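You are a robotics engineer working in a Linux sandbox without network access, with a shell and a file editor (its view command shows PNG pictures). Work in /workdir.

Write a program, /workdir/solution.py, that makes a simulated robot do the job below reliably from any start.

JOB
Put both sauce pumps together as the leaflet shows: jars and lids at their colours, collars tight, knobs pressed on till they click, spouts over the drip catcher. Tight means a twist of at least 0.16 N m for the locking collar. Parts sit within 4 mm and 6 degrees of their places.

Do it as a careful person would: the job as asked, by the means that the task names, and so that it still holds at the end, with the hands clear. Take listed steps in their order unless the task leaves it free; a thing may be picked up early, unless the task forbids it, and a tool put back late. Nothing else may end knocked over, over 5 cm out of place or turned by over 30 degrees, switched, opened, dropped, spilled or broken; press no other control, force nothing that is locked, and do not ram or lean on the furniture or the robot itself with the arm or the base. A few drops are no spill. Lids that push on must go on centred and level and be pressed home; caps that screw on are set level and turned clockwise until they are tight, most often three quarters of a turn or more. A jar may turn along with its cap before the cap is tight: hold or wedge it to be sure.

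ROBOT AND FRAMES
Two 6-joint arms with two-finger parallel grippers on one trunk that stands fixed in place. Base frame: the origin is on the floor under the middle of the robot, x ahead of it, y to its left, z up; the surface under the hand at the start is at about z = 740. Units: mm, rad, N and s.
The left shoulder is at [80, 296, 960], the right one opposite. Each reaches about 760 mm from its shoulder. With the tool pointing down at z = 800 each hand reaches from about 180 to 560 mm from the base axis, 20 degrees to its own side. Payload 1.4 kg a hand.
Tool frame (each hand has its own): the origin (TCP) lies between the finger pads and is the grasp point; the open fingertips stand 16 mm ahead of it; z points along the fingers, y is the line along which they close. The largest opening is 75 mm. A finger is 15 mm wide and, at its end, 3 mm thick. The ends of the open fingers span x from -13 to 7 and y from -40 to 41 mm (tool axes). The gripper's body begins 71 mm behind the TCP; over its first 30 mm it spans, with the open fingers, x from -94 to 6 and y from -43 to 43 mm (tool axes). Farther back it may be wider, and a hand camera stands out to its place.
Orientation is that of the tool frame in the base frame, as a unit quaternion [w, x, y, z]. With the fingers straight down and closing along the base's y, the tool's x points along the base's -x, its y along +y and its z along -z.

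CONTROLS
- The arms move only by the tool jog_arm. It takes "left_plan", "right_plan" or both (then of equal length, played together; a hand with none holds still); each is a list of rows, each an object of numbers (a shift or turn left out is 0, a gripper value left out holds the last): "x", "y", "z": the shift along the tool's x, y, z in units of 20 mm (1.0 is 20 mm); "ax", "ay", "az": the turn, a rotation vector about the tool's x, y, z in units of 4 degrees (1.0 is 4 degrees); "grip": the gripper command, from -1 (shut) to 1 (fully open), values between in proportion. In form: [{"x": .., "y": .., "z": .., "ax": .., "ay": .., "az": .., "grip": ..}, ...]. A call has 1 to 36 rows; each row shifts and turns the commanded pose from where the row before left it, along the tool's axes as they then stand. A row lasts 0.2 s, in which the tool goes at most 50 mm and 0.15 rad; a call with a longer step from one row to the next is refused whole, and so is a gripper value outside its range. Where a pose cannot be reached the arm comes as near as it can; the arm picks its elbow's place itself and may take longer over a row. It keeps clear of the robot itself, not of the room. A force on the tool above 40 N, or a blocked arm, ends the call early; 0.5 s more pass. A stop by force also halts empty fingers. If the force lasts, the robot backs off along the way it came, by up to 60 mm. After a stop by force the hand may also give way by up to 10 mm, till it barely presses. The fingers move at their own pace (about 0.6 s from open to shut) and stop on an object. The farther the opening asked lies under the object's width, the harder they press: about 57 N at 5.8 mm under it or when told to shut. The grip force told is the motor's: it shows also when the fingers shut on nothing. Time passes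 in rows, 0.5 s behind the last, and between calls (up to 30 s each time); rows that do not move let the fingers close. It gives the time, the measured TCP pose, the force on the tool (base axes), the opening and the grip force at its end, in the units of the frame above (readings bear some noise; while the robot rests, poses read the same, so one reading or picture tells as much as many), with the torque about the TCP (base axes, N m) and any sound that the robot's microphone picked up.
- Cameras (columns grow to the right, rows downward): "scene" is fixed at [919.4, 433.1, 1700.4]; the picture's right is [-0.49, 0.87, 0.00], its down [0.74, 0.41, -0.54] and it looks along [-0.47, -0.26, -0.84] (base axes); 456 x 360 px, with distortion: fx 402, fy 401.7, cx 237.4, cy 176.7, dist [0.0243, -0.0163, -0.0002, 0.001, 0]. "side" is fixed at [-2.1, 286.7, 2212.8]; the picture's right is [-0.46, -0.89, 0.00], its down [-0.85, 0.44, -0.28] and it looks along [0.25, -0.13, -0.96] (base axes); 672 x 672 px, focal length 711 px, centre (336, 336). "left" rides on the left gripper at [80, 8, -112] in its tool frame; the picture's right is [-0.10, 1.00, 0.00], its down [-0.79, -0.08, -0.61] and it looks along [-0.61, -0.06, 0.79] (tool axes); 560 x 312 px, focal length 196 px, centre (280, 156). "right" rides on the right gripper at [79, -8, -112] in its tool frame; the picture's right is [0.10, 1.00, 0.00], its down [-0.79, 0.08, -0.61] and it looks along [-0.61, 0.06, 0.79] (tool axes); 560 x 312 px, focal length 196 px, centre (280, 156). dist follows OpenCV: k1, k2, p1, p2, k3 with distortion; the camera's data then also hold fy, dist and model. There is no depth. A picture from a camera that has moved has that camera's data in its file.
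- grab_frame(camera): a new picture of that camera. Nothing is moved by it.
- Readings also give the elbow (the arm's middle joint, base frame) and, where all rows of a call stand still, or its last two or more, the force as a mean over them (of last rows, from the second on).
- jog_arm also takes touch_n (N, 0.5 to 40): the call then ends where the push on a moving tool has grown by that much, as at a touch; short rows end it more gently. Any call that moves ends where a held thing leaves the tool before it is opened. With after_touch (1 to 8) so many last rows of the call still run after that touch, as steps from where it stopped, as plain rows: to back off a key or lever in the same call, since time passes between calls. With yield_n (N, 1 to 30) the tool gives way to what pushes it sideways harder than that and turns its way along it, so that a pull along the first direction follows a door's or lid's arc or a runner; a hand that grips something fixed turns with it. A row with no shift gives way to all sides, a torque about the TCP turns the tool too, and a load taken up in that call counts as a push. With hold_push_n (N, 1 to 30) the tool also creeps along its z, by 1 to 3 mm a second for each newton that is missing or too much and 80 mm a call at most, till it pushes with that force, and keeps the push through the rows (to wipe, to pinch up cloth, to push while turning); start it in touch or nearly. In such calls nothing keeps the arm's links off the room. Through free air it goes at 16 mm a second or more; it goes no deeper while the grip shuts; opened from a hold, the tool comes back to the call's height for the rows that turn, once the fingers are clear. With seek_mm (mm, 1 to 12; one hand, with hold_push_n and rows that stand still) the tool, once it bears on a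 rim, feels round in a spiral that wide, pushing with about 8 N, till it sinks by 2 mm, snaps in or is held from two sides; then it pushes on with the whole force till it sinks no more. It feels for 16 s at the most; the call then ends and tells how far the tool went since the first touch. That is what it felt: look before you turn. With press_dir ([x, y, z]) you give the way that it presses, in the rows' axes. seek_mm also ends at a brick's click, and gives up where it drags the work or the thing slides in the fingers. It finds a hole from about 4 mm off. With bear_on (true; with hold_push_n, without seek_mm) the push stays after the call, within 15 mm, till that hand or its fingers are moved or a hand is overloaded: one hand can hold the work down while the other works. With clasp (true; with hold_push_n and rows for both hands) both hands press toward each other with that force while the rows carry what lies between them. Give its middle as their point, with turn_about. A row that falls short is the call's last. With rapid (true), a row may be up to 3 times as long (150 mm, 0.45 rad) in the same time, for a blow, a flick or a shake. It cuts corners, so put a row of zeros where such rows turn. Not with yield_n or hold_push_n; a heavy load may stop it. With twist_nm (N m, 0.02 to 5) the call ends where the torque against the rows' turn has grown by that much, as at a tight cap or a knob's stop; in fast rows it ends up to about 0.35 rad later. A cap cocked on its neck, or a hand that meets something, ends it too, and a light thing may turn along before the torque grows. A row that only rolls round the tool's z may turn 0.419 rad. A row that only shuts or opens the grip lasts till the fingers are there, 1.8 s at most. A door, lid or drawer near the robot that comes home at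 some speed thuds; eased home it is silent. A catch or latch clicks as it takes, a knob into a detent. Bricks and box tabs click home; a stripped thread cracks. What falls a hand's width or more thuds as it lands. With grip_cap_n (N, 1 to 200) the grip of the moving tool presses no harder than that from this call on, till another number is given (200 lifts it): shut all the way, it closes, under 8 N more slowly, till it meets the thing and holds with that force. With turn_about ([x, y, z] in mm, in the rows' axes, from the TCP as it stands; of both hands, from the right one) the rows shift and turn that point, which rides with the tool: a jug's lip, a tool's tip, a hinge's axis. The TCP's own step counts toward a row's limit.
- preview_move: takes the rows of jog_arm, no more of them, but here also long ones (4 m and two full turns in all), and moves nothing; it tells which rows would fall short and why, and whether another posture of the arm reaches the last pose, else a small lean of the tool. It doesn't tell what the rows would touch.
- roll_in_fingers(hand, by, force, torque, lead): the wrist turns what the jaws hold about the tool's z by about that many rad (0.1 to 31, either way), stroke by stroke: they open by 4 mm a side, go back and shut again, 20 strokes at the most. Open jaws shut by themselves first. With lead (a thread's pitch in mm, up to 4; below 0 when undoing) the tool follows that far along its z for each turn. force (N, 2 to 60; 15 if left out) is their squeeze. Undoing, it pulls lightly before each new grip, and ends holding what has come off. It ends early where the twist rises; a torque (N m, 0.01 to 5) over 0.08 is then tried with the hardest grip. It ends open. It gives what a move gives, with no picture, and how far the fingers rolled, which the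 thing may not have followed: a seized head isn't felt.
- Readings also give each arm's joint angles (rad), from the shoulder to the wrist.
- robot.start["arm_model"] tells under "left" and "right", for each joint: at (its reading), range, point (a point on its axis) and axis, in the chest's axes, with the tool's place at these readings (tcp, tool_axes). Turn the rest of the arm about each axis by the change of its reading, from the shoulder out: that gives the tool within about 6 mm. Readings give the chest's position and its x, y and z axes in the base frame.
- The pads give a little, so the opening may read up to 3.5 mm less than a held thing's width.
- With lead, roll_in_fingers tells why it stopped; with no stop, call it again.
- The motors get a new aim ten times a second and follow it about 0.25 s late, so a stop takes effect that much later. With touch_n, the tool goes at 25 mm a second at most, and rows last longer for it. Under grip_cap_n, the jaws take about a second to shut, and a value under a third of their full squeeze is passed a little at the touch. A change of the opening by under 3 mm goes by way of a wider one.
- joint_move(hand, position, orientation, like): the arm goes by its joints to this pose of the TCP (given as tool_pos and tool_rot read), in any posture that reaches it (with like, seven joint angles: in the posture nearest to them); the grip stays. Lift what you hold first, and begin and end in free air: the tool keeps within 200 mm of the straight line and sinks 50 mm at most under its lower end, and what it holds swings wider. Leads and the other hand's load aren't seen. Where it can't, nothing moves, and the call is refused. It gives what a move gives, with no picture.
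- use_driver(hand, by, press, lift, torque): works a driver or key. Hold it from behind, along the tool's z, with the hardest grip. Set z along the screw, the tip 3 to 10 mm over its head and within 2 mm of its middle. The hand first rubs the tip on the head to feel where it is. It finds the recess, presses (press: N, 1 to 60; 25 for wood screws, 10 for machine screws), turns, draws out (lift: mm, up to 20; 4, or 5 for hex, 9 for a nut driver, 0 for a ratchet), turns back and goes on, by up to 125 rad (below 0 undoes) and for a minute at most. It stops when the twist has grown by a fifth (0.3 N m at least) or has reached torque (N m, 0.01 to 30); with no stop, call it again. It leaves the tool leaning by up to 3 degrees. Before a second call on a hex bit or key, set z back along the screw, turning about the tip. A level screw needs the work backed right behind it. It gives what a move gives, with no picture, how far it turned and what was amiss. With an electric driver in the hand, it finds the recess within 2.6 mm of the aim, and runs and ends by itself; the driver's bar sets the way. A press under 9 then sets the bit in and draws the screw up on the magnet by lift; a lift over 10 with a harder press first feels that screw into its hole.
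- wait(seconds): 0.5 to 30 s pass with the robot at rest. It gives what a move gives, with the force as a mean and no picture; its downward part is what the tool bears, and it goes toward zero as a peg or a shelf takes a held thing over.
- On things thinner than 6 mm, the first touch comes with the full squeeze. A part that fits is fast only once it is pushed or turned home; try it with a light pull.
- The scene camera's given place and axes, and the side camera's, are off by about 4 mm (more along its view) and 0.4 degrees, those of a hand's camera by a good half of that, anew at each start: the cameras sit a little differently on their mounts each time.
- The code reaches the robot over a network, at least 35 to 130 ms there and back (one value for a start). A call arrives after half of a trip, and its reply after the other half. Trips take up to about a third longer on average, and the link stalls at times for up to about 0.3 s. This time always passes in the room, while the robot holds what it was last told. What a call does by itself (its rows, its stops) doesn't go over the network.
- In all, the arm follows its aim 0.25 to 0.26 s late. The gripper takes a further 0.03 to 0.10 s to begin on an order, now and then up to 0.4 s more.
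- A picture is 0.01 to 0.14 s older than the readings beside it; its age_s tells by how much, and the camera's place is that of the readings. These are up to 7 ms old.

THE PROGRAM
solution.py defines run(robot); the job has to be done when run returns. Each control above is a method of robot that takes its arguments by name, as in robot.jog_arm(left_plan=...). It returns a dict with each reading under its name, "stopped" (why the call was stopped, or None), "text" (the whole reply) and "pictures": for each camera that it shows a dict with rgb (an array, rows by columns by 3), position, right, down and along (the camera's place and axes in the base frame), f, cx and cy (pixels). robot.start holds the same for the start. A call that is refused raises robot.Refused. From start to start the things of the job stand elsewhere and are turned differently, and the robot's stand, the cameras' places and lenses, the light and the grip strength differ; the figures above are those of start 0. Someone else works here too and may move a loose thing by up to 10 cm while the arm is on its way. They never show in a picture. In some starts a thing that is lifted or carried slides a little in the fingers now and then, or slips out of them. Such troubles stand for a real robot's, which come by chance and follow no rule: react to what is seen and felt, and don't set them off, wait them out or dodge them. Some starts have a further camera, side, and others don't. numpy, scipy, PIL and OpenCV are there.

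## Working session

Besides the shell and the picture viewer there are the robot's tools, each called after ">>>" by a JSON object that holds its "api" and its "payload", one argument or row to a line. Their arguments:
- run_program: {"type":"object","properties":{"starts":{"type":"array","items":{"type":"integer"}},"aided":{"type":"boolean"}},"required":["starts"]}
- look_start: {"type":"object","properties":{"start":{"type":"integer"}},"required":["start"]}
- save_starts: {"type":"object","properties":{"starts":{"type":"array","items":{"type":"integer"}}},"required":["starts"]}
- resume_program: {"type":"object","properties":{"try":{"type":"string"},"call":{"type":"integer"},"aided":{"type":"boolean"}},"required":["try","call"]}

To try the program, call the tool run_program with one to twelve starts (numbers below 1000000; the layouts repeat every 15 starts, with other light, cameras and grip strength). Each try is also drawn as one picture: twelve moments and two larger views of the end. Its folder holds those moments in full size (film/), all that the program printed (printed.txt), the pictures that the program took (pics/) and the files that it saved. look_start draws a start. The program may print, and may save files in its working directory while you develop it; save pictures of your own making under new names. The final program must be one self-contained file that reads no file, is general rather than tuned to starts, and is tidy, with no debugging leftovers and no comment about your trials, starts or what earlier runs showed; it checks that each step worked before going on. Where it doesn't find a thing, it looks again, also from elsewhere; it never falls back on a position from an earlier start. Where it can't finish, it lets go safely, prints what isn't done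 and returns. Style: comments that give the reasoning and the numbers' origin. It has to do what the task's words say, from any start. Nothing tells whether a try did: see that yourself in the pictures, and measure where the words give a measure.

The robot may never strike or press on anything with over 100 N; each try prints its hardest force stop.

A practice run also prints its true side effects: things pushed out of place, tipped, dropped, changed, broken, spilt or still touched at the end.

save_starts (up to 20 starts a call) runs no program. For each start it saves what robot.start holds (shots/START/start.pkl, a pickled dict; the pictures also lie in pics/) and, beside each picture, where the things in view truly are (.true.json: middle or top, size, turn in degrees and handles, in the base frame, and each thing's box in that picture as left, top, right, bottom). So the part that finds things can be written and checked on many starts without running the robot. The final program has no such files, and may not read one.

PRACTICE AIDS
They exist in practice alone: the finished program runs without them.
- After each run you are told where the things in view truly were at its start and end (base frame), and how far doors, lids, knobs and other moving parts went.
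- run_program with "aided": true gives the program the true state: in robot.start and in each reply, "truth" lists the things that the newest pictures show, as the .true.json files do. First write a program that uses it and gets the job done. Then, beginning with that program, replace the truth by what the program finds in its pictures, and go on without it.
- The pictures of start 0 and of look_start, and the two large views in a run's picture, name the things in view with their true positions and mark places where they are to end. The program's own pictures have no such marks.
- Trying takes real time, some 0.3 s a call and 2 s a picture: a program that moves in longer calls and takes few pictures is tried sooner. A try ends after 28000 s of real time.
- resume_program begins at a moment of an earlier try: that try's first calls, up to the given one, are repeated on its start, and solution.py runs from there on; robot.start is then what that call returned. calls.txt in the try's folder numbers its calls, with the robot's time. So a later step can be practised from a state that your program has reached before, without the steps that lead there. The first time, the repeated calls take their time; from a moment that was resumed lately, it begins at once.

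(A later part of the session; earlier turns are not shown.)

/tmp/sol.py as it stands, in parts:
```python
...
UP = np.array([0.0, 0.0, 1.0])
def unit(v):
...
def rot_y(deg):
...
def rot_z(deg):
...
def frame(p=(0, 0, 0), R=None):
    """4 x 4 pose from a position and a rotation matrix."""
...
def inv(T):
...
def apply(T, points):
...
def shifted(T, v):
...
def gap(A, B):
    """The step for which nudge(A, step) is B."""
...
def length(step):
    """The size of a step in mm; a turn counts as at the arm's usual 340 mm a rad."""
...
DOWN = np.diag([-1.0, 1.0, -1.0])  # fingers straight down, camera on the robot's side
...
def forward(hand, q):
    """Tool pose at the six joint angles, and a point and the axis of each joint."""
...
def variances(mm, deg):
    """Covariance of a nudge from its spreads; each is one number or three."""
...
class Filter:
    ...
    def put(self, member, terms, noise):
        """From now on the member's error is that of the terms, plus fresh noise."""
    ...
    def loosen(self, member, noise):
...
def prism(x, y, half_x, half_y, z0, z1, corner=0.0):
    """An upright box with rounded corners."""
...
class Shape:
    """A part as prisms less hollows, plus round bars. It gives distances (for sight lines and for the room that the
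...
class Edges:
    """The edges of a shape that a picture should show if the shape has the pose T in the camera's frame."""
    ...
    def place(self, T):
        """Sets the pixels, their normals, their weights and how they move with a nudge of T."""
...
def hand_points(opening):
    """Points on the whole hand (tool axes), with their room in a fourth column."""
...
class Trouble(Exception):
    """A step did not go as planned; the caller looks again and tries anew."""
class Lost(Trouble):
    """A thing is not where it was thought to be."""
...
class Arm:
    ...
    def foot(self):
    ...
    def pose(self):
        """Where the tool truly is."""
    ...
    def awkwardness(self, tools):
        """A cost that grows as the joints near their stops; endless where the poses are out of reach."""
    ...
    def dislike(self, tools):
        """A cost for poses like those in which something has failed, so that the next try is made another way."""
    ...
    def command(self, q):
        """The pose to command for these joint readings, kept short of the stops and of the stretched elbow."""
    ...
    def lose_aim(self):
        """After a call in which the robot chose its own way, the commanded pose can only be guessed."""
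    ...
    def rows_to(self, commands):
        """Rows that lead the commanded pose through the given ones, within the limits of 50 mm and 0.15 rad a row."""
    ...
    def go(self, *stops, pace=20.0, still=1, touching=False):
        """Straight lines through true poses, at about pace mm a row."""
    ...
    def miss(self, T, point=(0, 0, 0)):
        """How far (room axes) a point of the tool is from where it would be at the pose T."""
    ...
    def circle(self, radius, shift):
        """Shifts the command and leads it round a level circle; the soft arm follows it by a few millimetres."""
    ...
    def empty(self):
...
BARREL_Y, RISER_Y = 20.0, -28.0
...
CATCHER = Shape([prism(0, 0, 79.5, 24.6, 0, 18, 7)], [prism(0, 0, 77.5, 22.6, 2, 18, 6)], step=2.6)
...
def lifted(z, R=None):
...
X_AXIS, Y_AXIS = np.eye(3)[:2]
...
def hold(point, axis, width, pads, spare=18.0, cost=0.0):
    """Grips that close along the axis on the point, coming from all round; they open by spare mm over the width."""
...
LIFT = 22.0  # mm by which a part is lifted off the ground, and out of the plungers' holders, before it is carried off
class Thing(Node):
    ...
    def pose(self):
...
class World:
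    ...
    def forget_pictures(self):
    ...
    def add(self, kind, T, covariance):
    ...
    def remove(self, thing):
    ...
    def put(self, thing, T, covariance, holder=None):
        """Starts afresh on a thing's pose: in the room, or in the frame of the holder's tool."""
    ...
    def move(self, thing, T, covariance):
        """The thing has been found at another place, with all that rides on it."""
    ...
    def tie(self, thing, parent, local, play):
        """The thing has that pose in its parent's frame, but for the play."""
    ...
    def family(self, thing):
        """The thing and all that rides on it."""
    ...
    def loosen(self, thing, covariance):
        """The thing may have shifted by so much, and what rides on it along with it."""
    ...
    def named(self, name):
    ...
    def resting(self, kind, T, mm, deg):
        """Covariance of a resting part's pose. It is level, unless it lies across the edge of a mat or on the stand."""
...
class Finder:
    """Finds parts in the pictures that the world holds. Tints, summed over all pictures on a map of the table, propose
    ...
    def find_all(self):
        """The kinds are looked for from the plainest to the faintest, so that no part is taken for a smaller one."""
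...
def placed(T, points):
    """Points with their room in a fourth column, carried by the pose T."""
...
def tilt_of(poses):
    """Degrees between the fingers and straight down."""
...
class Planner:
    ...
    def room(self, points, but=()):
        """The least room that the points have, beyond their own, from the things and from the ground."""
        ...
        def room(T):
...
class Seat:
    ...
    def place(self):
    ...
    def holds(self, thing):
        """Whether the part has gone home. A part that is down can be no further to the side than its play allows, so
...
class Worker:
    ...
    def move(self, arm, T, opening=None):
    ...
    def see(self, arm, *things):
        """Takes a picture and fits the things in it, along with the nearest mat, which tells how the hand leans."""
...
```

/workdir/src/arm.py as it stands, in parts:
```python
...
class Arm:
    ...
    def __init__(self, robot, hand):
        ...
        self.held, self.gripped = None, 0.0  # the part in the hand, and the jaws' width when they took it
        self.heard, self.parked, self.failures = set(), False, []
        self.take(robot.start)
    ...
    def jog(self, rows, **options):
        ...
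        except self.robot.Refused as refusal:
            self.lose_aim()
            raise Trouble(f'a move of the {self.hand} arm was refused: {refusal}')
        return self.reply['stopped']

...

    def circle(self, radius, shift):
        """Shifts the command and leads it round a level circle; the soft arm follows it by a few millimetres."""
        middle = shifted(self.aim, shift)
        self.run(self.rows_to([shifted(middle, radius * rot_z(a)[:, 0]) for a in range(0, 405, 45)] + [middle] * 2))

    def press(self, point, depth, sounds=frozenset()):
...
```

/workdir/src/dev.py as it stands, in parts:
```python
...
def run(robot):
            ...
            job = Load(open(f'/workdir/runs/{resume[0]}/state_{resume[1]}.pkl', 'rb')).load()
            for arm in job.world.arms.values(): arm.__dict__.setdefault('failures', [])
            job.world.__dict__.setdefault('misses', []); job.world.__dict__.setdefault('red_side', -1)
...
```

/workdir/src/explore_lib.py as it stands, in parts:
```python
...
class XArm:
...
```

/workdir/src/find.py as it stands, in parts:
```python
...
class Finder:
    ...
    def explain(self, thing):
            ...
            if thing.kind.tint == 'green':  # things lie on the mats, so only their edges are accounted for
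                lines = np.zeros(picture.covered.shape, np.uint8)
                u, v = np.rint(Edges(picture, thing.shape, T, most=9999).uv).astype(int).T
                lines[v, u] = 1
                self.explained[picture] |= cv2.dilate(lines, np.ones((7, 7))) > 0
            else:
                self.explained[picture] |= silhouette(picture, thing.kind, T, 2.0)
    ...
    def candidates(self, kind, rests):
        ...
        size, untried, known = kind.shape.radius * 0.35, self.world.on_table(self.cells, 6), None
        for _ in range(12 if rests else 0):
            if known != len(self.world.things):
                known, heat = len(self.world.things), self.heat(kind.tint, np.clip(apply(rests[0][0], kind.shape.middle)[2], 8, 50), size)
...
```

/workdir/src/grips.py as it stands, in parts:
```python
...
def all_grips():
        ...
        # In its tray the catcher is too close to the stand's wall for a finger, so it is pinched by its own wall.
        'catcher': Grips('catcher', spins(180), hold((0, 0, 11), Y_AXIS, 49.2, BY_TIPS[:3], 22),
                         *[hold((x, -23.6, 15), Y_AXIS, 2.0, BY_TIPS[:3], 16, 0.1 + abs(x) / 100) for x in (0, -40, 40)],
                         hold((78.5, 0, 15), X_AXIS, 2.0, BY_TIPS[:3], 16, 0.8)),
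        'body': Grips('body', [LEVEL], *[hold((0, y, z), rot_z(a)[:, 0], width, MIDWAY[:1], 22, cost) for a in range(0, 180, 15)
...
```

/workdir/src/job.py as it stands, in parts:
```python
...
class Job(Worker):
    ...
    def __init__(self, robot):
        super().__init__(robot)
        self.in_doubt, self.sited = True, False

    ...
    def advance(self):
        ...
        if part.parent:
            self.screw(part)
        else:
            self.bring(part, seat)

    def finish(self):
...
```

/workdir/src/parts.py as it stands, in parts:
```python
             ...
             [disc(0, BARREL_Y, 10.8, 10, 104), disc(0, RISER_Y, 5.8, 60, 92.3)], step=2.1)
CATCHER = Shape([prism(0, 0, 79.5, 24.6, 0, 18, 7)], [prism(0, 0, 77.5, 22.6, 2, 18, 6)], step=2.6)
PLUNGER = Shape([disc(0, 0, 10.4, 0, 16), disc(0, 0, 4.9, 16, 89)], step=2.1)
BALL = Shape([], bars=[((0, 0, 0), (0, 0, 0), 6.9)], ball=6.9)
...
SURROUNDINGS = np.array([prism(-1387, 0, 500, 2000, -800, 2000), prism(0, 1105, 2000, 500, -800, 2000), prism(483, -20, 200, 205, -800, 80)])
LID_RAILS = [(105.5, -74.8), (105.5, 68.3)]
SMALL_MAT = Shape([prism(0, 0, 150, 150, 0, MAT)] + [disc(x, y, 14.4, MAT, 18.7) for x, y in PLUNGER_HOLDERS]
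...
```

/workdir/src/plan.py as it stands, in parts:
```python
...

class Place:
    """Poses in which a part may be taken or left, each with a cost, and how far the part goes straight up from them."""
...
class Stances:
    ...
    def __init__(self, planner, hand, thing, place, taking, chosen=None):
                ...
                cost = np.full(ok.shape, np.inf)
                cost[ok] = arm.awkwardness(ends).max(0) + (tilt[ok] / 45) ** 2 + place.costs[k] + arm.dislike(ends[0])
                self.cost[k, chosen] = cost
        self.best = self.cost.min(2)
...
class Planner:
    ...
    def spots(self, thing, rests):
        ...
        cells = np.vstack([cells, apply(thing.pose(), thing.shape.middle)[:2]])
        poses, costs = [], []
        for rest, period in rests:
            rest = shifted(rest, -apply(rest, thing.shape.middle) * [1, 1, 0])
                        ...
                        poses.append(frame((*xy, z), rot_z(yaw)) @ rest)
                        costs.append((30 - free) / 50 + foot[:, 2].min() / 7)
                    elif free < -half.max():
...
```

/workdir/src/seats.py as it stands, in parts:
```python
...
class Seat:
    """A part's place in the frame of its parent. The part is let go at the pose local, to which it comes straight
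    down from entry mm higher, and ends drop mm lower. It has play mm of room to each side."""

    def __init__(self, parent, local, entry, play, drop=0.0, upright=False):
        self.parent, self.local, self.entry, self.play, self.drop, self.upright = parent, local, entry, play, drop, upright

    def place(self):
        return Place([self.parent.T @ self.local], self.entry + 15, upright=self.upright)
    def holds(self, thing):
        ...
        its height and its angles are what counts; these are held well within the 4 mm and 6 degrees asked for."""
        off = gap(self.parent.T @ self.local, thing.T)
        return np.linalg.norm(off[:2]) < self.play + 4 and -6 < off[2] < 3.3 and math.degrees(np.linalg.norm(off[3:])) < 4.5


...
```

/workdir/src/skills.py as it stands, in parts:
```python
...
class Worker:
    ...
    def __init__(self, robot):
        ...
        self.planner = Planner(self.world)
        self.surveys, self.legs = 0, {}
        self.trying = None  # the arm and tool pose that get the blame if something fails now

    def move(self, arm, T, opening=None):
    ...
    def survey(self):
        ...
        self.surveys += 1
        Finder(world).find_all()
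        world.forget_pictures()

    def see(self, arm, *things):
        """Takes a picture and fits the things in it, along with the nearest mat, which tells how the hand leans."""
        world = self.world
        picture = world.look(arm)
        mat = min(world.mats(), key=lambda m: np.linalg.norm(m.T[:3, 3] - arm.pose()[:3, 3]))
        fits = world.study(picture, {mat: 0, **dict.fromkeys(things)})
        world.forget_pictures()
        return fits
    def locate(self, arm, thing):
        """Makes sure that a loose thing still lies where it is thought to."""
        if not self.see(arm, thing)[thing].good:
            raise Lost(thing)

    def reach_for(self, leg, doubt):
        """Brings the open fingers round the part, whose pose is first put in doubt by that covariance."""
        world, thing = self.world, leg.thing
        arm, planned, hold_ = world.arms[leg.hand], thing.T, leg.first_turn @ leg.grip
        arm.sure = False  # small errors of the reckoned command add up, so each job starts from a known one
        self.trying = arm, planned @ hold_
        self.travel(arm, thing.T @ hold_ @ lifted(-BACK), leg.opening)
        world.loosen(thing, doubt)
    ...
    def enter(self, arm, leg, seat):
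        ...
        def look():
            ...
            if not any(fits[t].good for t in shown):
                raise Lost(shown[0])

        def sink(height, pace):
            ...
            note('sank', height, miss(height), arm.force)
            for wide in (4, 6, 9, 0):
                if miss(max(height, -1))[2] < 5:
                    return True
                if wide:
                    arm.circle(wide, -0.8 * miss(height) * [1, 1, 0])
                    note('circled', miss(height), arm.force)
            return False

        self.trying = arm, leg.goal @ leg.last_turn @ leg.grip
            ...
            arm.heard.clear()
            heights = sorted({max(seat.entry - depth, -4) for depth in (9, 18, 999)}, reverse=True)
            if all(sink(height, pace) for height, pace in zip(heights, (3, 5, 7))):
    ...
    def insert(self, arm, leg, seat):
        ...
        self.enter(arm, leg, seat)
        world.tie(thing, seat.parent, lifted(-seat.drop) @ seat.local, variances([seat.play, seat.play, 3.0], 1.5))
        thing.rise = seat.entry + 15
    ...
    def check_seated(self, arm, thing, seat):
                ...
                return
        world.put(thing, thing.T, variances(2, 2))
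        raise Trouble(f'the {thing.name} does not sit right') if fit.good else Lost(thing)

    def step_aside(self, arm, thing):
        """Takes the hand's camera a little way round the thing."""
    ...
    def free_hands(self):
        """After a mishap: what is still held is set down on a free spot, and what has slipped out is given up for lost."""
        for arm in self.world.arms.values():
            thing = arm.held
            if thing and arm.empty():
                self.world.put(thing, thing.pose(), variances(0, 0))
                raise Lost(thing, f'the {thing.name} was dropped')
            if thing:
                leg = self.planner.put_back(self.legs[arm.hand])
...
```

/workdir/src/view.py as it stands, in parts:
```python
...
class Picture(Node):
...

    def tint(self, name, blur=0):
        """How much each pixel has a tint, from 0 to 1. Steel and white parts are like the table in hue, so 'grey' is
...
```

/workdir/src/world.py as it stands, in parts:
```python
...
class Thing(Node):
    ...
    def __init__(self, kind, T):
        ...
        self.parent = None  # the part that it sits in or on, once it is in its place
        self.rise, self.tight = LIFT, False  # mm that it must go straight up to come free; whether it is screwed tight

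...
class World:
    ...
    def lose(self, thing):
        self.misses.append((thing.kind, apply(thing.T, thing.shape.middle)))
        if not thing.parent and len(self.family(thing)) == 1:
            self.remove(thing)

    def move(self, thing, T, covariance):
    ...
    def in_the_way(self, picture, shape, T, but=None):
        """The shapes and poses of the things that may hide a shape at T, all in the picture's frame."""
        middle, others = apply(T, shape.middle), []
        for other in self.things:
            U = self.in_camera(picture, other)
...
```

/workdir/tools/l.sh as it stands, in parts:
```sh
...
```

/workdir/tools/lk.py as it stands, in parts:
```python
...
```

```bash
cd /workdir/tools; python3 - <<'EOF'
from sub import sub
# catcher model
sub('parts',"""CATCHER = Shape([prism(0, 0, 79.5, 24.6, 0, 18, 7)], [prism(0, 0, 77.5, 22.6, 2, 18, 6)], step=2.6)
""","""CATCHER = Shape([prism(0, 0, 79.8, 24.8, 0, 18, 7)], [prism(0, 0, 77.8, 22.8, 2, 18, 6)], step=2.6)
CATCHER.rows = CATCHER.rows[CATCHER.rows[:, 2] != 2]  # its floor rounds into its walls, so no edge shows there
""")
sub('parts',"""LID_RAILS =""","""FOOT_PLATE = Shape([prism(-140, 0, 300, 435, 780, 842)], step=100.0)  # the robot's own; it can hide the table's near edge
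LID_RAILS =""")
sub('grips',"hold((0, 0, 11), Y_AXIS, 49.2,","hold((0, 0, 11), Y_AXIS, 49.6,")
sub('grips',"hold((x, -23.6, 15)","hold((x, -23.8, 15)")
sub('grips',"hold((78.5, 0, 15)","hold((78.8, 0, 15)")
# spiral
sub('arm','''    def circle(self, radius, shift):
        """Shifts the command and leads it round a level circle; the soft arm follows it by a few millimetres."""
        middle = shifted(self.aim, shift)
        self.run(self.rows_to([shifted(middle, radius * rot_z(a)[:, 0]) for a in range(0, 405, 45)] + [middle] * 2))
''','''    def feel_round(self, shift, widest):
        """Leads the command round a level spiral, 6 mm (about 2.5 N) below where the tool rests. The soft arm follows
        it by a few millimetres, and what it holds drops into any hole that it passes over."""
        middle = shifted(self.command(self.q + self.usual.mean(0)), shift - 6 * UP)
        spiral = [shifted(middle, radius * rot_z(32 * k)[:, 0]) for k, radius in enumerate(np.linspace(widest - 5, widest, 34))]
        self.run(self.rows_to(spiral + [middle] * 2))
''')
sub('skills','''            for wide in (4, 6, 9, 0):
                if miss(max(height, -1))[2] < 5:
                    return True
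                if wide:
                    arm.circle(wide, -0.8 * miss(height) * [1, 1, 0])
                    note('circled', miss(height), arm.force)
            return False
''','''            for widest in (9, 12, 0):
                if miss(max(height, -1))[2] < (7 if seat.shallow else 5) and not (seat.shallow and widest == 9):
                    return True
                if widest:
                    arm.feel_round(-miss(height) * [1, 1, 0], widest)
                    note('circled', miss(height), arm.force)
            return False
''')
sub('skills',"heights = sorted({max(seat.entry - depth, -4) for depth in (9, 18, 999)}, reverse=True)",
"heights = [seat.entry - depth for depth in (9, 18) if depth < seat.entry] + [-4]")
sub('skills',"variances([seat.play, seat.play, 3.0], 1.5))","variances([seat.play, seat.play, 0.7 if seat.shallow else 3.0], 1.5))")
sub('seats','''    down from entry mm higher, and ends drop mm lower. It has play mm of room to each side."""
''','''    down from entry mm higher, and ends drop mm lower. It has play mm of room to each side. In a shallow seat neither
    a picture nor the hand's height tells for sure that it is down, so it is always worked in by feel."""
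''')
sub('seats','''self.drop, self.upright = parent, local, entry, play, drop, upright
''','''self.drop, self.upright = parent, local, entry, play, drop, upright
        self.shallow = entry < 8 and not drop
''')
# lost things stay as obstacles
sub('world','''        self.rise, self.tight = LIFT, False''','''        self.lost = False  # it was not where it should be; till the next survey it still counts as an obstacle there
        self.rise, self.tight = LIFT, False''')
sub('world','''        if not thing.parent and len(self.family(thing)) == 1:
            self.remove(thing)
''','''        thing.lost = not thing.parent and len(self.family(thing)) == 1
''')
sub('find','''        world = self.world
        for thing in sorted(world.things, key=lambda t: (t.kind.tint != 'green', -t.shape.radius)):
''','''        world = self.world
        for thing in [t for t in world.things if t.lost]:
            world.remove(thing)
        for thing in sorted(world.things, key=lambda t: (t.kind.tint != 'green', -t.shape.radius)):
''')
sub('skills','''                self.world.put(thing, thing.pose(), variances(0, 0))
''','''                self.world.put(thing, shifted(thing.pose(), -UP * 500), variances(0, 0))  # below the table, it is in no one's way
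''')
sub('skills','''        """Makes sure that a loose thing still lies where it is thought to."""
        if not self.see(arm, thing)[thing].good:
            raise Lost(thing)
''','''        """Makes sure that a loose thing still lies where it is thought to."""
        if not self.see(arm, thing)[thing].good:
            self.search_wider(arm, thing)

    def search_wider(self, arm, thing):
        """A wider search has more chances to be fooled, so the thing has to show more clearly in it."""
        self.world.loosen(thing, self.world.resting(thing.kind, thing.T, 8, 5))
        fit = self.see(arm, thing)[thing]
        if not fit.good or fit.score < thing.kind.least_score + 0.1:
            raise Lost(thing)
''')
sub('skills','''                raise Lost(shown[0])
''','''                self.search_wider(arm, shown[0])
''')
# bumps
sub('arm','''                self.lose_aim()
                raise Trouble(f'the {self.hand} arm was stopped''','''                self.lose_aim()
                self.bumped = bool(stopped)
                raise Trouble(f'the {self.hand} arm was stopped''')
sub('arm',"self.heard, self.parked, self.failures = set(), False, []","self.heard, self.parked, self.bumped, self.failures = set(), False, False, []")
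sub('skills','''        for arm in self.world.arms.values():
            thing = arm.held
            if thing and arm.empty():''','''        for arm in self.world.arms.values():
            thing = arm.held
            if arm.bumped:
                arm.bumped, self.in_doubt = False, True
                arm.go(shifted(arm.pose(), UP * 50), pace=10, touching=True)
            if thing and arm.empty():''')
sub('skills','''        self.surveys, self.legs = 0, {}
''','''        self.surveys, self.legs = 0, {}
        self.in_doubt = True  # whether the table has to be looked over before anything else
''')
sub('job',"self.in_doubt, self.sited = True, False","self.sited = False")
sub('plan','''        poses, costs = [], []
''','''        poses, costs, failures = [], [], [T[:2, 3] for arm in world.arms.values() for T in arm.failures]
''')
sub('plan','''costs.append((30 - free) / 50 + foot[:, 2].min() / 7)''','''costs.append((30 - free) / 50 + foot[:, 2].min() / 7 + sum(math.dist(at, xy) < 80 for at in failures))''')
# foot plate
sub('world','''        middle, others = apply(T, shape.middle), []
''','''        middle, others = apply(T, shape.middle), [(FOOT_PLATE, inv(picture.T))] if picture.T[0, 3] < 170 else []
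''')
sub('plan','''                cost[ok] = arm.awkwardness(ends).max(0) + (tilt[ok] / 45) ** 2 + place.costs[k] + arm.dislike(ends[0])
''','''                cost[ok] = (arm.awkwardness(ends).max(0) + (tilt[ok] / 45) ** 2 + place.costs[k] + arm.dislike(ends[0])
                            + 2.0 * blind(arm, ends[2], apply(pose, thing.shape.middle)))
''')
sub('plan','''class Place:''','''def blind(arm, tools, point):
    """Whether at these tool poses the robot's foot plate comes between the hand's camera and the point, or nearly."""
    ray = (tools @ arm.mount.T)[..., :3, 3] - point
    passing = point + ray * (FOOT_PLATE.high[2] - point[2]) / np.maximum(ray[..., 2:], 1)
    return (point[2] < FOOT_PLATE.high[2]) & (np.abs(passing[..., :2]) < FOOT_PLATE.high[:2] + 12).all(-1)


class Place:''')
sub('dev',"arm.__dict__.setdefault('failures', [])","arm.__dict__.setdefault('failures', []); arm.__dict__.setdefault('bumped', False)\n            for t in job.world.things: t.__dict__.setdefault('lost', False)")
EOF
grep -n "world.lose\|misses" ../src/*.py; python3 fnd.py 025_start8 40 ball 533 -130 755 2>&1 | tail -30
```

```text
../src/dev.py:91:            job.world.__dict__.setdefault('misses', []); job.world.__dict__.setdefault('red_side', -1)
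../src/find.py:182:            return fit.score - 0.15 * sum(k is kind and np.linalg.norm(at - middle) < 15 for k, at in self.world.misses)
../src/find.py:190:        weak, likely = [], kind.rests + (kind.falls if any(k is kind for k, _ in self.world.misses) else [])
../src/job.py:82:                    self.world.lose(trouble.thing)
../src/world.py:37:        self.misses = []  # the kinds and places of things that were not there when a hand came for them
../src/world.py:100:        self.misses.append((thing.kind, apply(thing.T, thing.shape.middle)))
search
   0    0       ~ [ 292. -164.] 0.83
   0    0       ~     ball [(290, -165, 0, 0.76)]
   0    0       ~       tint 1.00
   0    0       ~       tint 1.00
   0    0       ~     ball [(290, -165, 0, 0.76)]
   0    0       ~       tint 1.00
   0    0       ~ [ 588. -124.] 0.63
   0    0       ~     ball [(574, -112, 0, 0.21)]
   0    0       ~ [ 324. -440.] 0.60
   0    0       ~     ball [(308, -429, 0, 0.15)]
   0    0       ~ [320. 484.] 0.57
   0    0       ~     ball [(332, 492, 0, 0.11)]
   0    0       ~ [364. 484.] 0.55
   0    0       ~     ball [(378, 487, 0, 0.15)]
   0    0       ~ [ 736. -356.] 0.53
   0    0       ~     ball [(741, -367, 0, 0.09)]
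   0    0       ~ [ 632. -436.] 0.53
   0    0       ~     ball [(630, -447, 0, 0.18)]
   0    0       ~ [ 716. -372.] 0.53
   0    0       ~     ball [(722, -381, 0, 0.11)]
   0    0       ~ [288. 280.] 0.53
   0    0       ~     ball [(273, 278, 0, 0.25)]
   0    0       ~ [340. 480.] 0.52
   0    0       ~     ball [(341, 479, 0, 0.16)]
   0    0       ~ [ 536. -340.] 0.51
   0    0       ~     ball [(550, -346, 0, 0.95)]
   0    0       ~ [ 480. -252.] 0.50
   0    0       ~     ball [(470, -253, 0, 0.88)]
   0    0 FOUND in 20 missing ['ball'] loose redjar(348,448)t0 yellowjar(323,599)t5 redlid(309,318)t0 yellowlid(451,337)t0 stand(374,104)t0 catcher(243,468)t1 body(542,561)t6 body(616,450)t0 collar(315,-402)t0 collar(242,-197)t2 knob(393,-227)t0 knob(396,-285)t0 plunger(490,-49)t0 plunger(491,-119)t0 spout(503,-235)t94 spout(516,-330)t88 spring(342,-256)t0 spring(198,-62)t0 ball(290,-165)t0
```

```bash
cd /workdir/tools; python3 - <<'EOF'
from sub import sub
sub('view','''    def tint(self, name, blur=0):''','''    def straight(self):
        """Where the edges round a pixel all run one way."""
        field = self.field(0)
        return np.linalg.norm(cv2.GaussianBlur(field, (0, 0), 2.5), axis=2) >= 0.7 * cv2.GaussianBlur(np.linalg.norm(field, axis=2), (0, 0), 2.5)

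    def tint(self, name, blur=0):''')
sub('find','''                lines = np.zeros(picture.covered.shape, np.uint8)
                u, v = np.rint(Edges(picture, thing.shape, T, most=9999).uv).astype(int).T
                lines[v, u] = 1
                self.explained[picture] |= cv2.dilate(lines, np.ones((7, 7))) > 0
''','''                lines, edges = np.zeros(picture.covered.shape + (2,), np.uint8), Edges(picture, thing.shape, T, most=9999)
                u, v = np.rint(edges.uv).astype(int).T
                lines[v, u, (np.abs(edges.p[:, :2]).max(1) > 149).astype(int)] = 1
                holders, border = cv2.dilate(lines, np.ones((7, 7))).transpose(2, 0, 1) > 0
                self.explained[picture] |= holders | border & picture.straight()  # a ball may lie right on the border
''')
sub('find','''        for _ in range(12 if rests else 0):
''','''        for leaflet in self.world.named('leaflet'):  # nothing can be fetched from under it or behind it
            across, behind = ((self.cells - leaflet.T[:2, 3]) @ np.array([leaflet.T[:2, 0], unit(leaflet.T[:2, 1])]).T).transpose(2, 0, 1)
            untried &= (np.abs(across) > 225) | (behind < -68)
        for _ in range((24 if kind.shape.radius < 30 else 12) if rests else 0):
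''')
sub('seats','''        off = gap(self.parent.T @ self.local, thing.T)
        return np.linalg.norm(off[:2]) < self.play + 4 and -6 < off[2] < 3.3 and math.degrees(np.linalg.norm(off[3:])) < 4.5
''','''        off, period = inv(self.parent.T @ self.local) @ thing.T, thing.kind.rests[0][1]
        turn = period and (math.degrees(math.atan2(off[1, 0], off[0, 0])) + period / 2) % period - period / 2
        return np.linalg.norm(off[:2, 3]) < self.play + 4 and -6 < off[2, 3] < 3.3 and math.hypot(180 - tilt_of(off), turn) < 4.5

    def take(self, world, thing):
        """From now on the part counts as seated here."""
        world.tie(thing, self.parent, lifted(-self.drop) @ self.local, variances([self.play, self.play, 0.7 if self.shallow else 3.0], 1.5))
        thing.rise = self.entry + 15
''')
sub('skills','''        world.tie(thing, seat.parent, lifted(-seat.drop) @ seat.local, variances([seat.play, seat.play, 0.7 if seat.shallow else 3.0], 1.5))
        thing.rise = seat.entry + 15
''','''        seat.take(world, thing)
''')
sub('skills','''        world.put(thing, thing.T, variances(2, 2))
        raise Trouble(f'the {thing.name} does not sit right') if fit.good else Lost(thing)
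''','''        world.put(thing, thing.T, variances(2, 2))
        self.unconfirmed.append((thing.kind, seat))
        raise Trouble(f'the {thing.name} does not sit right') if fit.good else Lost(thing)
''')
sub('skills','''        self.trying = None  #''','''        self.unconfirmed = []  # kinds and seats where the hand felt a part go in, but the pictures did not bear it out
        self.trying = None  #''')
sub('skills','''        Finder(world).find_all()
        world.forget_pictures()
''','''        Finder(world).find_all()
        world.forget_pictures()
        for kind, seat in self.unconfirmed:
            if len(world.named(kind.name)) < kind.count and not any(t.parent is seat.parent for t in world.named(kind.name)):
                print(f'A {kind.name} that was felt to go in lies nowhere else, so it is taken to be in its place.')
                seat.take(world, world.add(kind, seat.parent.T @ seat.local, variances(0, 0)))
''')
sub('job','''            self.screw(part)
        else:''','''            self.screw(part)
        elif name != 'knob' and not seat.drop and seat.holds(part):  # a later look has shown that it does sit right
            seat.take(self.world, part)
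        else:''')
sub('dev',"job.world.__dict__.setdefault('misses', []);","job.__dict__.setdefault('unconfirmed', []); job.world.__dict__.setdefault('misses', []);")
EOF
cat state.py | head -20; cat detall.sh det1.py | head -60;  python3 fnd.py 025_start8 40 ball 533 -130 755 2>&1 | tail -8 | cut -c1-200
```

```text
"""from state import *; job=load('011',294)  -- offline access to a checkpoint"""
import os,sys,glob,subprocess
os.environ['OMP_NUM_THREADS']='1'
_src=''.join(open(f'/workdir/src/{f}.py').read() for f in open('/workdir/src/ORDER').read().split())+open('/workdir/src/dev.py').read().replace("open('log.txt', 'w', buffering=1)","sys.stdout")
exec(compile(_src,'sol','exec'),globals())
open('/tmp/sol.py','w').write(_src)
class _R: start={}; Refused=Exception
PX=Proxy(_R)
def load(run,n): return Load(open(glob.glob(f'/workdir/runs/{run}*/state_{n}.pkl')[0],'rb')).load()
cd /workdir; export OMP_NUM_THREADS=1
python tools/det1.py "range(0,13,2)" d > /tmp/d0.txt 2>&1 & python tools/det1.py "range(1,13,2)" d >/tmp/d1.txt 2>&1; wait; grep -hE "^00|Error" /tmp/d0.txt /tmp/d1.txt
from replay import *
import lib
REG=pickle.load(open('/workdir/view/reg.pkl','rb'))
idx=eval(sys.argv[1]); lib.DEBUG=len(sys.argv)>2
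for run in [SURVEYS[i] for i in idx]:
    t0=time.time(); R=Replay(run); W=World(R)
    for k in range(2,18): R.look(W,k)
    F=Finder(W); F.find_all(); th=dict(REG[run]['things'])
    G=th['small mat']@inv(W.things[0].T)
    # align by the things that match
    A=[];B=[]
    for t in W.things:
        if t.name in('red lid','yellow lid','stand','small mat'): A.append(t.T[:2,3]);B.append(th[t.name][:2,3])
    M=cv2.estimateAffinePartial2D(np.array(A),np.array(B),method=cv2.LMEDS)[0]; a=math.degrees(math.atan2(M[1,0],M[0,0])); Rz=rot_z(a); G=frame([*(np.mean(B,0)-Rz[:2,:2]@np.mean(A,0)),0],Rz)
    res=[]; used=set()
    for t in R.truth:
        k=kind_of(t)
        if not k: continue
        c=[(np.linalg.norm(apply(G@x.T,x.shape.middle)-t['centre']),x) for x in W.things if x.name==k]
        d,x=min(c,key=lambda c:c[0]) if c else (999,None)
        if d>4: res.append(f"{k}{t['centre']}t{t['tilt']}:{d:.0f}")
        elif not x.kind.round and k!='spout':
            Rm=(G@x.T)[:3,:3]; dy=wrap(math.degrees(math.atan2(Rm[1,0],Rm[0,0]))-t['yaw'])
            if x.kind.rests[0][1]==180: dy=wrap(2*dy)/2
            if abs(dy)>3: res.append(f"{k} yaw {dy:.0f}")
    print(run,round(time.time()-t0),'missing',[k.name for k in KINDS.values() if F.missing(k)],res,flush=True)
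    pickle.dump(dict(cams={p.k:p.T for p in W.pictures},things=[(t.name,t.T) for t in W.things]),open(f'/workdir/view/det_{run}.pkl','wb'))
   0    0       ~       tint 1.00
   0    0       ~ [ 532. -132.] 0.78
   0    0       ~     ball [(534, -130, 0, 0.68)]
   0    0       ~       tint 0.99
   0    0       ~       tint 0.99
   0    0       ~     ball [(534, -130, 0, 0.68)]
   0    0       ~       tint 0.99
   0    0 FOUND in 25 missing [] loose redjar(348,448)t0 yellowjar(323,599)t5 redlid(309,318)t0 yellowlid(451,337)t0 stand(374,104)t0 catcher(243,468)t1 body(542,561)t6 body(616,450)t0 collar(242,-197
```

```bash
cd /workdir; grep -E "LEG|MARK" runs/025_start11/log.txt | cut -c1-100 | sed -n 1,60p | paste - - | cut -c1-160
```

```text
  40   59 MARK 0 cpu 27	  40   59 LEG spring [376.5 310.2 762.2] left False False 0.00 20.20
  56   96 MARK 0 cpu 29	  70  114 MARK 0 cpu 29
  70  114 LEG catcher [342.5 557.  747.6] left True False 0.70 2.00	  91  142 MARK 1 cpu 31
  91  142 LEG red jar [442.6 519.3 748. ] left True False 0.10 53.40	 113  169 MARK 2 cpu 31
 113  169 LEG yellow jar [456.  650.8 745.7] left True False 1.20 53.40	 139  205 MARK 3 cpu 32
 139  205 LEG body [555.  515.  747.7] left True False 1.20 29.60	 164  236 MARK 4 cpu 33
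 164  236 LEG body [589.9 617.4 746.9] left True False 2.50 29.60	 189  271 MARK 5 cpu 36
 189  271 LEG red lid [381.3 394.3 759.3] left True False 1.30 56	 209  295 MARK 6 cpu 37
 209  295 LEG yellow lid [525.  390.  759.9] left True False 1.10 56	 230  320 MARK 7 cpu 38
 230  320 LEG ball [271.9 218.8 747. ] left True False 0.40 13.80	 245  338 MARK 8 cpu 40
 245  338 LEG ball [430.3 -35.8 754.7] left True False 0.80 13.80	 266  366 MARK 9 cpu 42
 266  366 LEG spring [361.4 -37.3 770.5] left True False 0.30 20.20	 319  456 MARK 9 cpu 44
 325  466 LEG spring [359.9 -35.7 770.5] left True False 0.30 20.20	 353  509 MARK 10 cpu 48
 353  509 LEG spring [ 482.5 -156.7  769.8] left True False 2.00 20.20	 388  564 MARK 11 cpu 50
 388  564 LEG plunger [568.9  47.  747.9] left True False 1.00 9.80	 413  593 MARK 12 cpu 51
 413  593 LEG plunger [567.  -23.2 747.2] left True False 1.40 9.80	 439  625 MARK 13 cpu 52
 439  625 LEG collar [ 367.7 -127.5  748.1] left True False 1.10 39.60	 462  664 MARK 14 cpu 54
 515  794 MARK 14 cpu 57	 515  794 LEG collar [ 310.9 -208.7  746.2] right False False 2.70 39.60
 533  820 MARK 14 cpu 59	 533  820 LEG collar [358.9 -66.  748.1] left True False 1.10 39.60
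 554  854 MARK 15 cpu 60	 602  977 MARK 15 cpu 63
 602  977 LEG knob [462.7 -85.8 747.7] left True False 0.60 30.40	 622 1003 MARK 16 cpu 64
 622 1003 LEG knob [ 370.8 -233.8  739.9] left True False 1.60 30.40	 640 1030 MARK 17 cpu 66
 640 1030 LEG spout [ 535.2 -109.2  759.4] right False True 4.10 10.80	 681 1088 MARK 18 cpu 68
 681 1088 LEG spout [ 521.3 -179.   757.5] right False True 5.30 10.80	 722 1154 MARK 19 cpu 72
```

```bash
cd /workdir/tools; python3 - <<'EOF'
from sub import sub
sub('skills','''    def step_aside(''','''    def over_barrel(self, arm, body):
        """Takes the hand's camera on to the barrel's axis, from where it sees to the bottom; tells whether it could."""
        turns = [rot_z(yaw) @ rot_y(tilt) @ DOWN for yaw in range(0, 360, 15) for tilt in (8, 18, 28)]
        poses = np.array([frame(apply(body.T, (0, BARREL_Y, z)) - R @ arm.mount.T[:3, 3], R) for z in (262, 282) for R in turns])
        costs = arm.awkwardness(poses) + [length(gap(arm.pose(), T)) / 500 + T[2, 3] / 50 for T in poses]
        for k in np.argsort(costs):
            if np.isfinite(costs[k]) and self.planner.room(placed(poses[k], hand_points(arm.width)))[0] > 8:
                self.move(arm, poses[k])
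                return True
        return False

    def step_aside(''')
EOF
cd ..; cat > exp/ball1.py <<'EOF'
def main(job):
    w=job.world
    def both(tag):
        arm=[a for a in w.arms.values() if not a.parked][0]
        for body in w.named('body'):
            ok=job.over_barrel(arm,body); job.see(arm,*job.around(body))
            note('DOWN',tag,ok,arm.hand,body.parent.name,(inv(body.T)@arm.pose()@arm.mount.T)[:3,3])
    job.advance(); both('red ball')
    job.advance(); job.advance(); both('red spring, yellow ball')
main(job)
EOF
./build.py calls=400 minutes=8 trace=0 resume='["025_start11",230]' script='"/workdir/exp/ball1.py"'; (bash tools/detall.sh > /tmp/detall.txt 2>&1 &)
```

```text
2752 lines
```

>>> {"api": "resume_program", "payload": {
  "try": "025_start11",
  "call": 230,
  "aided": true
}}

```text
start 11: the program ran to its end; ended at 334 s after 5 calls; force stops 1, the hardest at 40 N; side effects: none; picture: runs/028_start11/film.png
truly, at the start (base frame, mm): pump stand middle [505.0, 223.0, 766.0], turned -93.0 degrees; drip catcher middle [333.0, 556.0, 757.0], turned -91.0 degrees; red sauce jar middle [433.0, 519.0, 790.0], turned -91.0 degrees; pump body middle [578.0, 619.0, 800.0], turned -25.0 degrees; red jar lid middle [374.0, 395.0, 764.0], turned -91.0 degrees; valve ball middle [428.0, -32.0, 755.0], turned -124.0 degrees; pump spring middle [481.0, -152.0, 770.0], turned -12.0 degrees; pump plunger middle [565.0, 52.0, 792.0], turned -91.0 degrees; pump spout middle [580.0, -115.0, 756.0], turned -54.0 degrees; yellow sauce jar middle [445.0, 656.0, 790.0], turned -1.0 degrees; pump body middle [545.0, 517.0, 800.0], turned -91.0 degrees; yellow jar lid middle [517.0, 393.0, 764.0], turned -91.0 degrees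; valve ball middle [267.0, 220.0, 747.0], turned 157.0 degrees; pump spring middle [370.0, 313.0, 762.0], turned -53.0 degrees; pump plunger middle [563.0, -18.0, 792.0], turned -91.0 degrees; pump spout middle [532.0, -217.0, 752.0], turned 70.0 degrees
truly, at the end (base frame, mm): pump stand middle [427.0, 205.0, 766.0], turned -90.0 degrees; drip catcher middle [368.0, 205.0, 756.0], turned -90.0 degrees; red sauce jar middle [459.0, 256.0, 790.0], turned -90.0 degrees; pump body middle [460.0, 154.0, 804.0], turned -90.0 degrees; red jar lid middle [459.0, 257.0, 837.0], turned -90.0 degrees; valve ball middle [428.0, -32.0, 755.0], turned -124.0 degrees; pump spring middle [481.0, -152.0, 770.0], turned -12.0 degrees; pump plunger middle [565.0, 52.0, 792.0], turned -91.0 degrees; pump spout middle [580.0, -115.0, 756.0], turned -54.0 degrees; yellow sauce jar middle [460.0, 155.0, 790.0], turned -90.0 degrees; pump body middle [458.0, 256.0, 804.0], turned -90.0 degrees; yellow jar lid middle [460.0, 154.0, 837.0], turned -92.0 degrees; valve ball middle [267.0, 220.0, 747.0], turned 157.0 degrees; pump spring middle [359.0, -34.0, 770.0], turned -32.0 degrees; pump plunger middle [563.0, -18.0, 792.0], turned -91.0 degrees; pump spout middle [532.0, -217.0, 752.0], turned 70.0 degrees
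Trouble('the left arm was stopped: stopped in row 6 (left hand): the force on the tool passed its limit at 40 N (the readings are from after the stop); the commanded pose is now the measured one')
```

```bash
cd /workdir; cut -c1-220 runs/028_start11/log.txt; tail -8 runs/028_start11/calls.txt | cut -c1-200; W=170 bash tools/l.sh 025_start11 229 245
```

```text
 230  320 LEG ball [271.9 218.8 747. ] left True False 0.40 13.80
 233  331    fit lid mat:0.62/255/s2.6 ball:0.53/48/s0.5
 233  331 change [-0.4  1.1  0. ][ 0. -0.  0.]
 234  333    << jog_arm {'stopped': 'stopped in row 6 (left hand): the force on the tool passed its limit at 40 N (the readings are from after the stop)'}
 235  334 back (most recent call last):
  File "solution.py", line 2746, in run
    if CONF.get('script'): exec(open(CONF['script']).read(), globals(), dict(job=job))
                           ~~~~^^^^^^^^^^^^^^^^^^^^^^^^^^^^^^^^^^^^^^^^^^^^^^^^^^^^^^^
  File "<string>", line 10, in <module>
  File "<string>", line 8, in main
  File "solution.py", line 2621, in advance
    self.bring(part, seat)
    ~~~~~~~~~~^^^^^^^^^^^^
  File "solution.py", line 2515, in bring
    arm = self.pick(leg)
  File "solution.py", line 2275, in pick
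    arm = self.grasp(leg, self.world.resting(thing.kind, thing.T, 2.5, 2.5))
  File "solution.py", line 2259, in grasp
    arm = self.reach_for(leg, doubt)
  File "solution.py", line 2242, in reach_for
    arm.go(thing.T @ hold_ @ lifted(-35), thing.T @ hold_, pace=12)
    ~~~~~~^^^^^^^^^^^^^^^^^^^^^^^^^^^^^^^^^^^^^^^^^^^^^^^^^^^^^^^^^
  File "solution.py", line 1009, in go
    self.follow(path, still=still, touching=touching)
    ~~~~~~~~~~~^^^^^^^^^^^^^^^^^^^^^^^^^^^^^^^^^^^^^^
  File "solution.py", line 2731, in follow
    r = _follow(self, path, *a, **k)
  File "solution.py", line 996, in follow
    stopped = self.run(rows, **options)
  File "solution.py", line 979, in run
    raise Trouble(f'the {self.hand} arm was stopped: {stopped or "out of reach"}')
<run_path>.Trouble: the left arm was stopped: stopped in row 6 (left hand): the force on the tool passed its limit at 40 N (the readings are from after the stop); the commanded pose is now the measured one

 235  334 END cpu 9 MB 95
228 318.0 s jog_arm
229 319.6 s jog_arm
230 319.8 s grab_frame
231 328.3 s joint_move
232 330.6 s jog_arm
233 330.7 s grab_frame
234 332.8 s jog_arm
235 334.4 s jog_arm
 230 320 fit smat:0.49/411/s1.4 stand:0.60/339/s0.9 body:0.72/135/s0.9 yellow jar:0.37/58/s0.7 yellow lid:0.64/200/s2.7
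 230 320 SITS 0.64 200.24 [-0.2 1.8 -1.2][-2.1 0.7 -1.1]
 230 320 HEARD set()
 230 320 MARK 7 cpu 38
 230 320 LEG ball [271.9 218.8 747. ] left True False 0.40 13.80
 233 324 fit lmat:0.63/255/s2.3 ball:0.57/48/s0.5
 233 324 change [-0.5 1. 0. ][ 0. -0. 0.]
 234 326 at [ 0.1 -1.4 0.4]
 235 326 fit lmat:0.56/145/s2.3 ball:0.57/48/s1.6
 235 326 seen [-0.4 -0.4 0.8]
 235 326 settled [-0.4 -0.4 0.8]
 236 327 width 12.20 13.80 52.70
 238 329 fit lmat:0.67/177/s1.3 ball:0.56/31/s1.2
 238 329 in hand [-0.5 0.1 -1.5][-0.1 0.1 -0.3]
 240 332 fit lmat:0.66/270/s0.9 stand:0.65/333/s0.7 body:0.76/114/s0.3 red jar:0.23/5/s0.2! red lid:0.66/183/s0.6 ball:0.77/31/s0.3
 242 334 fit lmat:0.66/266/s1.0 stand:0.62/291/s0.7 body:0.74/112/s0.3 red jar:0.24/7/s0.1! red lid:0.67/189/s0.4 ball:0.68/31/s0.3
 242 334 over [ 1. -1.1 5. ]
 243 336 sank -4 [ 0.8 -1.6 1.8] [0.3 0.1 0.6]
 244 337 << jog_arm {'heard': 'thud'}
 245 338 HEARD {'thud'}
 245 338 MARK 8 cpu 40
 245 338 LEG ball [430.3 -35.8 754.7] left True False 0.80 13.80
```

View /workdir/runs/028_start11/film.png

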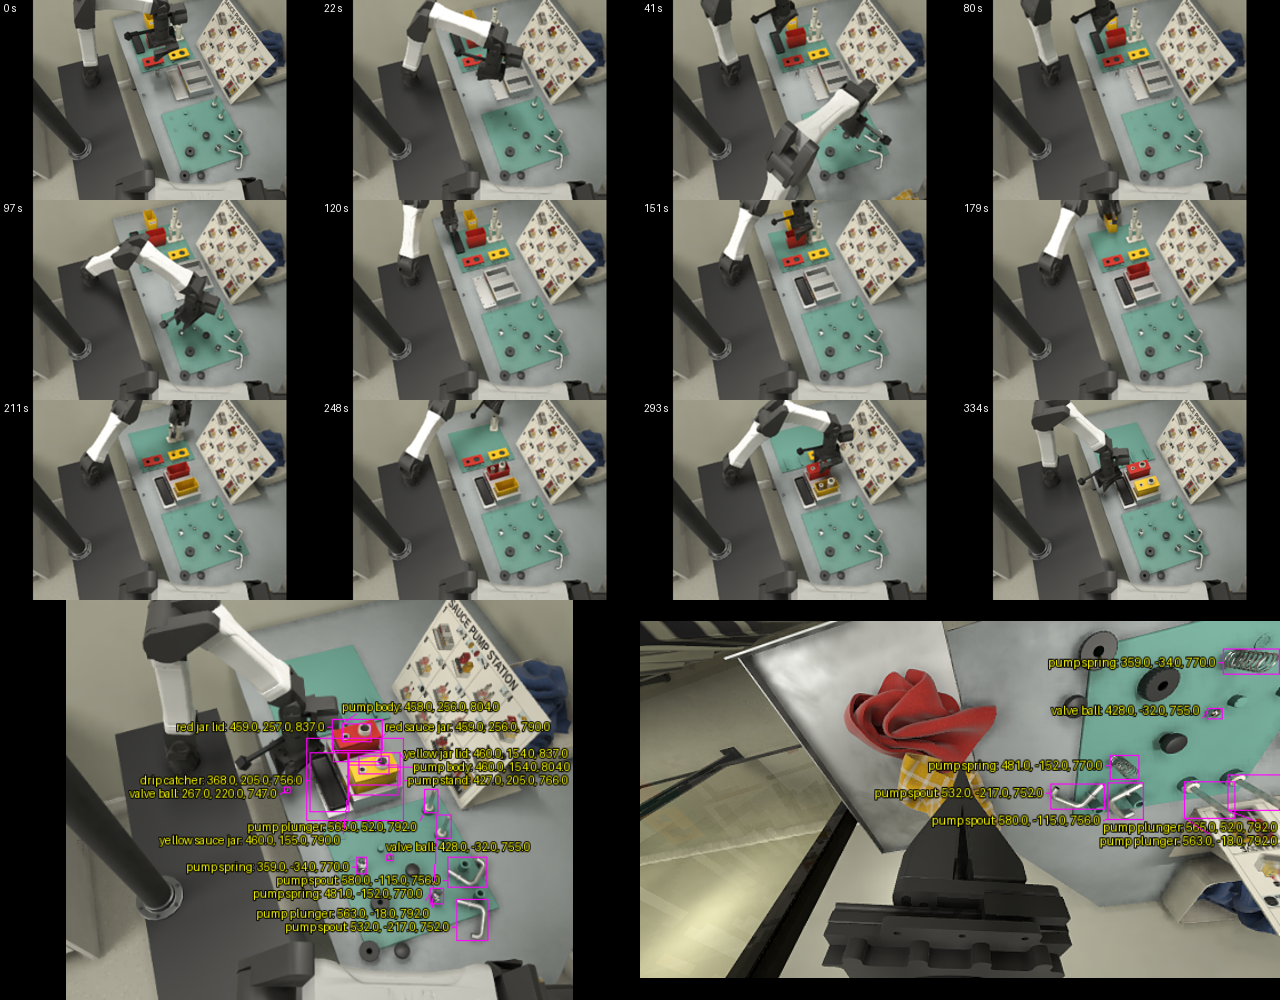

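```bash
cd /workdir/tools; ls ../runs/028_start11 ../runs/028_start11/pics; cat ../runs/028_start11/printed.txt | head; python3 - <<'EOF'
from lk import *
np.set_printoptions(precision=3)
for r in ('025_start11','028_start11'):
    for l in open(f'/workdir/runs/{r}/lags.txt'):
        d=json.loads(l)
        if 231<d['n']<237: print(r,d['n'],d['rows'],'q0',np.array(d['q0']),forward('left',np.array(d['q0']))[0][:3,3],'goal',forward('left',np.array(d['goal'][-1]))[0][:3,3],'q',forward('left',np.array(d['q']))[0][:3,3],np.array(d['lag']))
    P,D=look(r,233); print(P.T[:3,3],tilt_of(P.T@inv(D['mount'])),(P.T@inv(D['mount']))[:3,3])
EOF
python3 looks.py 028_start11 "[233]" 1 2; cat /tmp/detall.txt
```

```text
../runs/028_start11:
calls.txt
film
film.png
lags.txt
log.txt
looks
pics
printed.txt
solution.py

../runs/028_start11/pics:
263_left.json
263_left.png
267_left.json
267_left.png
Trouble('the left arm was stopped: stopped in row 6 (left hand): the force on the tool passed its limit at 40 N (the readings are from after the stop); the commanded pose is now the measured one')
025_start11 232 7 q0 [0.316 0.664 1.235 1.148 1.568 0.303] [450.2 157.9 902.7] goal [264.324 219.669 809.294] q [266.3 221.  812.5] [ 0.003  0.02   0.008 -0.012 -0.006  0.012]
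025_start11 234 5 q0 [0.228 0.211 2.328 0.64  1.541 0.614] [266.3 221.  812.5] goal [265.376 220.818 756.073] q [265.3 218.9 756.5] [ 0.002  0.013  0.009 -0.012 -0.005  0.008]
[192.33  199.599 927.486] 0.6227441389935147 [271.509 219.999 814.636]
028_start11 232 7 q0 [0.316 0.66  1.239 1.143 1.567 0.303] [450.4 157.7 903.2] goal [264.324 219.669 809.294] q [266.9 220.8 813. ] [ 0.003  0.016  0.015 -0.019 -0.004  0.013]
028_start11 235 4 q0 [0.235 0.401 2.386 0.404 1.544 0.627] [264.  220.1 756.6] goal [263.871 220.15  811.549] q [263.7 220.3 813.6] [-0.001 -0.005 -0.012 -0.    -0.002 -0.   ]
[193.227 199.542 928.16 ] 0.4654661138623065 [272.047 219.846 815.047]
006_start0 26 missing [] ['body[596.0, 551.0, 799.0]t8:5']
007_start2 22 missing [] []
007_start4 23 missing [] ['spout[577.0, -265.0, 782.0]t4:4', 'yellow jar[521.0, 507.0, 790.0]t9:4', 'spout[643.0, -308.0, 752.0]t96:5']
007_start7 28 missing [] ['spring[230.0, -296.0, 762.0]t0:15', 'spout[557.0, -296.0, 756.0]t94:5', 'yellow jar[423.0, 547.0, 782.0]t0:7']
007_start9 22 missing [] ['spout[519.0, -240.0, 756.0]t95:5']
007_start12 24 missing [] []
007_start14 28 missing [] ['spout[438.0, -174.0, 756.0]t95:8']
007_start1 22 missing [] []
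007_start3 24 missing [] ['spout[583.0, -277.0, 752.0]t88:4']
007_start5 25 missing [] ['body[658.0, 495.0, 798.0]t8:4', 'yellow jar[509.0, 520.0, 789.0]t7:7', 'spout[537.0, -340.0, 756.0]t95:5']
007_start8 24 missing [] ['catcher[262.0, 465.0, 757.0]t0:5', 'yellow jar[344.0, 593.0, 788.0]t6:5']
007_start11 22 missing [] ['yellow jar[445.0, 656.0, 790.0]t9:9']
007_start13 19 missing [] ['spout[483.0, -320.0, 750.0]t98:5']
```

View /workdir/view/a.png

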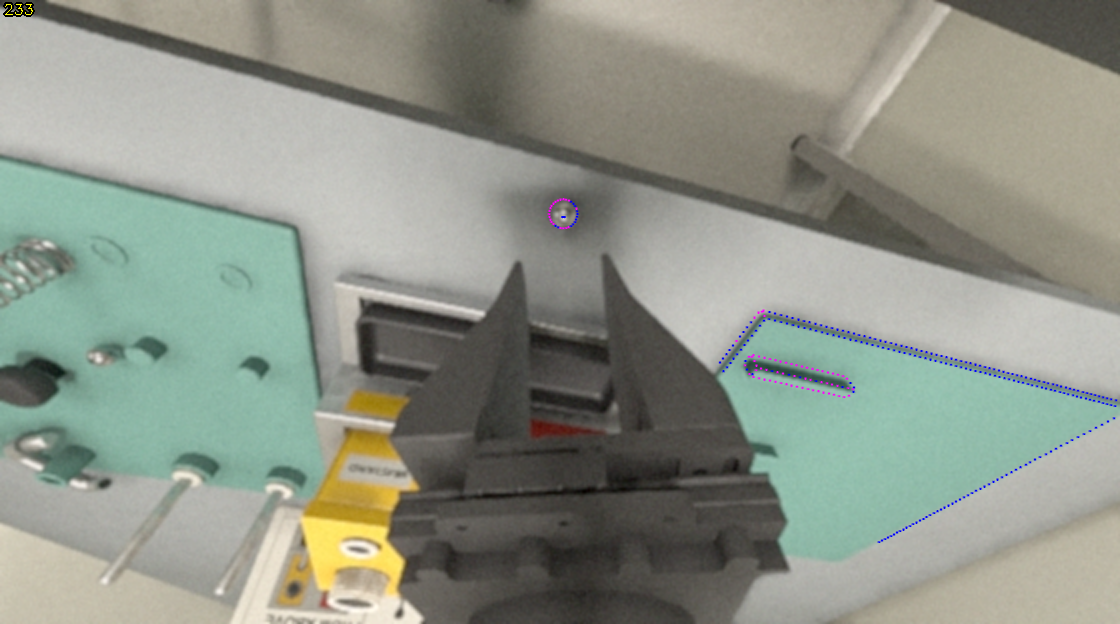

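```bash
cd /workdir/tools; python3 - <<'EOF'
from sub import sub
sub('skills','''            arm.go(thing.T @ hold_ @ lifted(-35), thing.T @ hold_, pace=12)
''','''            arm.go(*[thing.T @ hold_ @ lifted(-back) for back in (35, 12, 6, 3, 1.2, 0)], pace=12)  # the tips may touch the ground
''')
EOF
cd ..; ./build.py calls=400 minutes=8 trace=0 resume='["025_start11",230]' script='"/workdir/exp/ball1.py"'
```

```text
2752 lines
```

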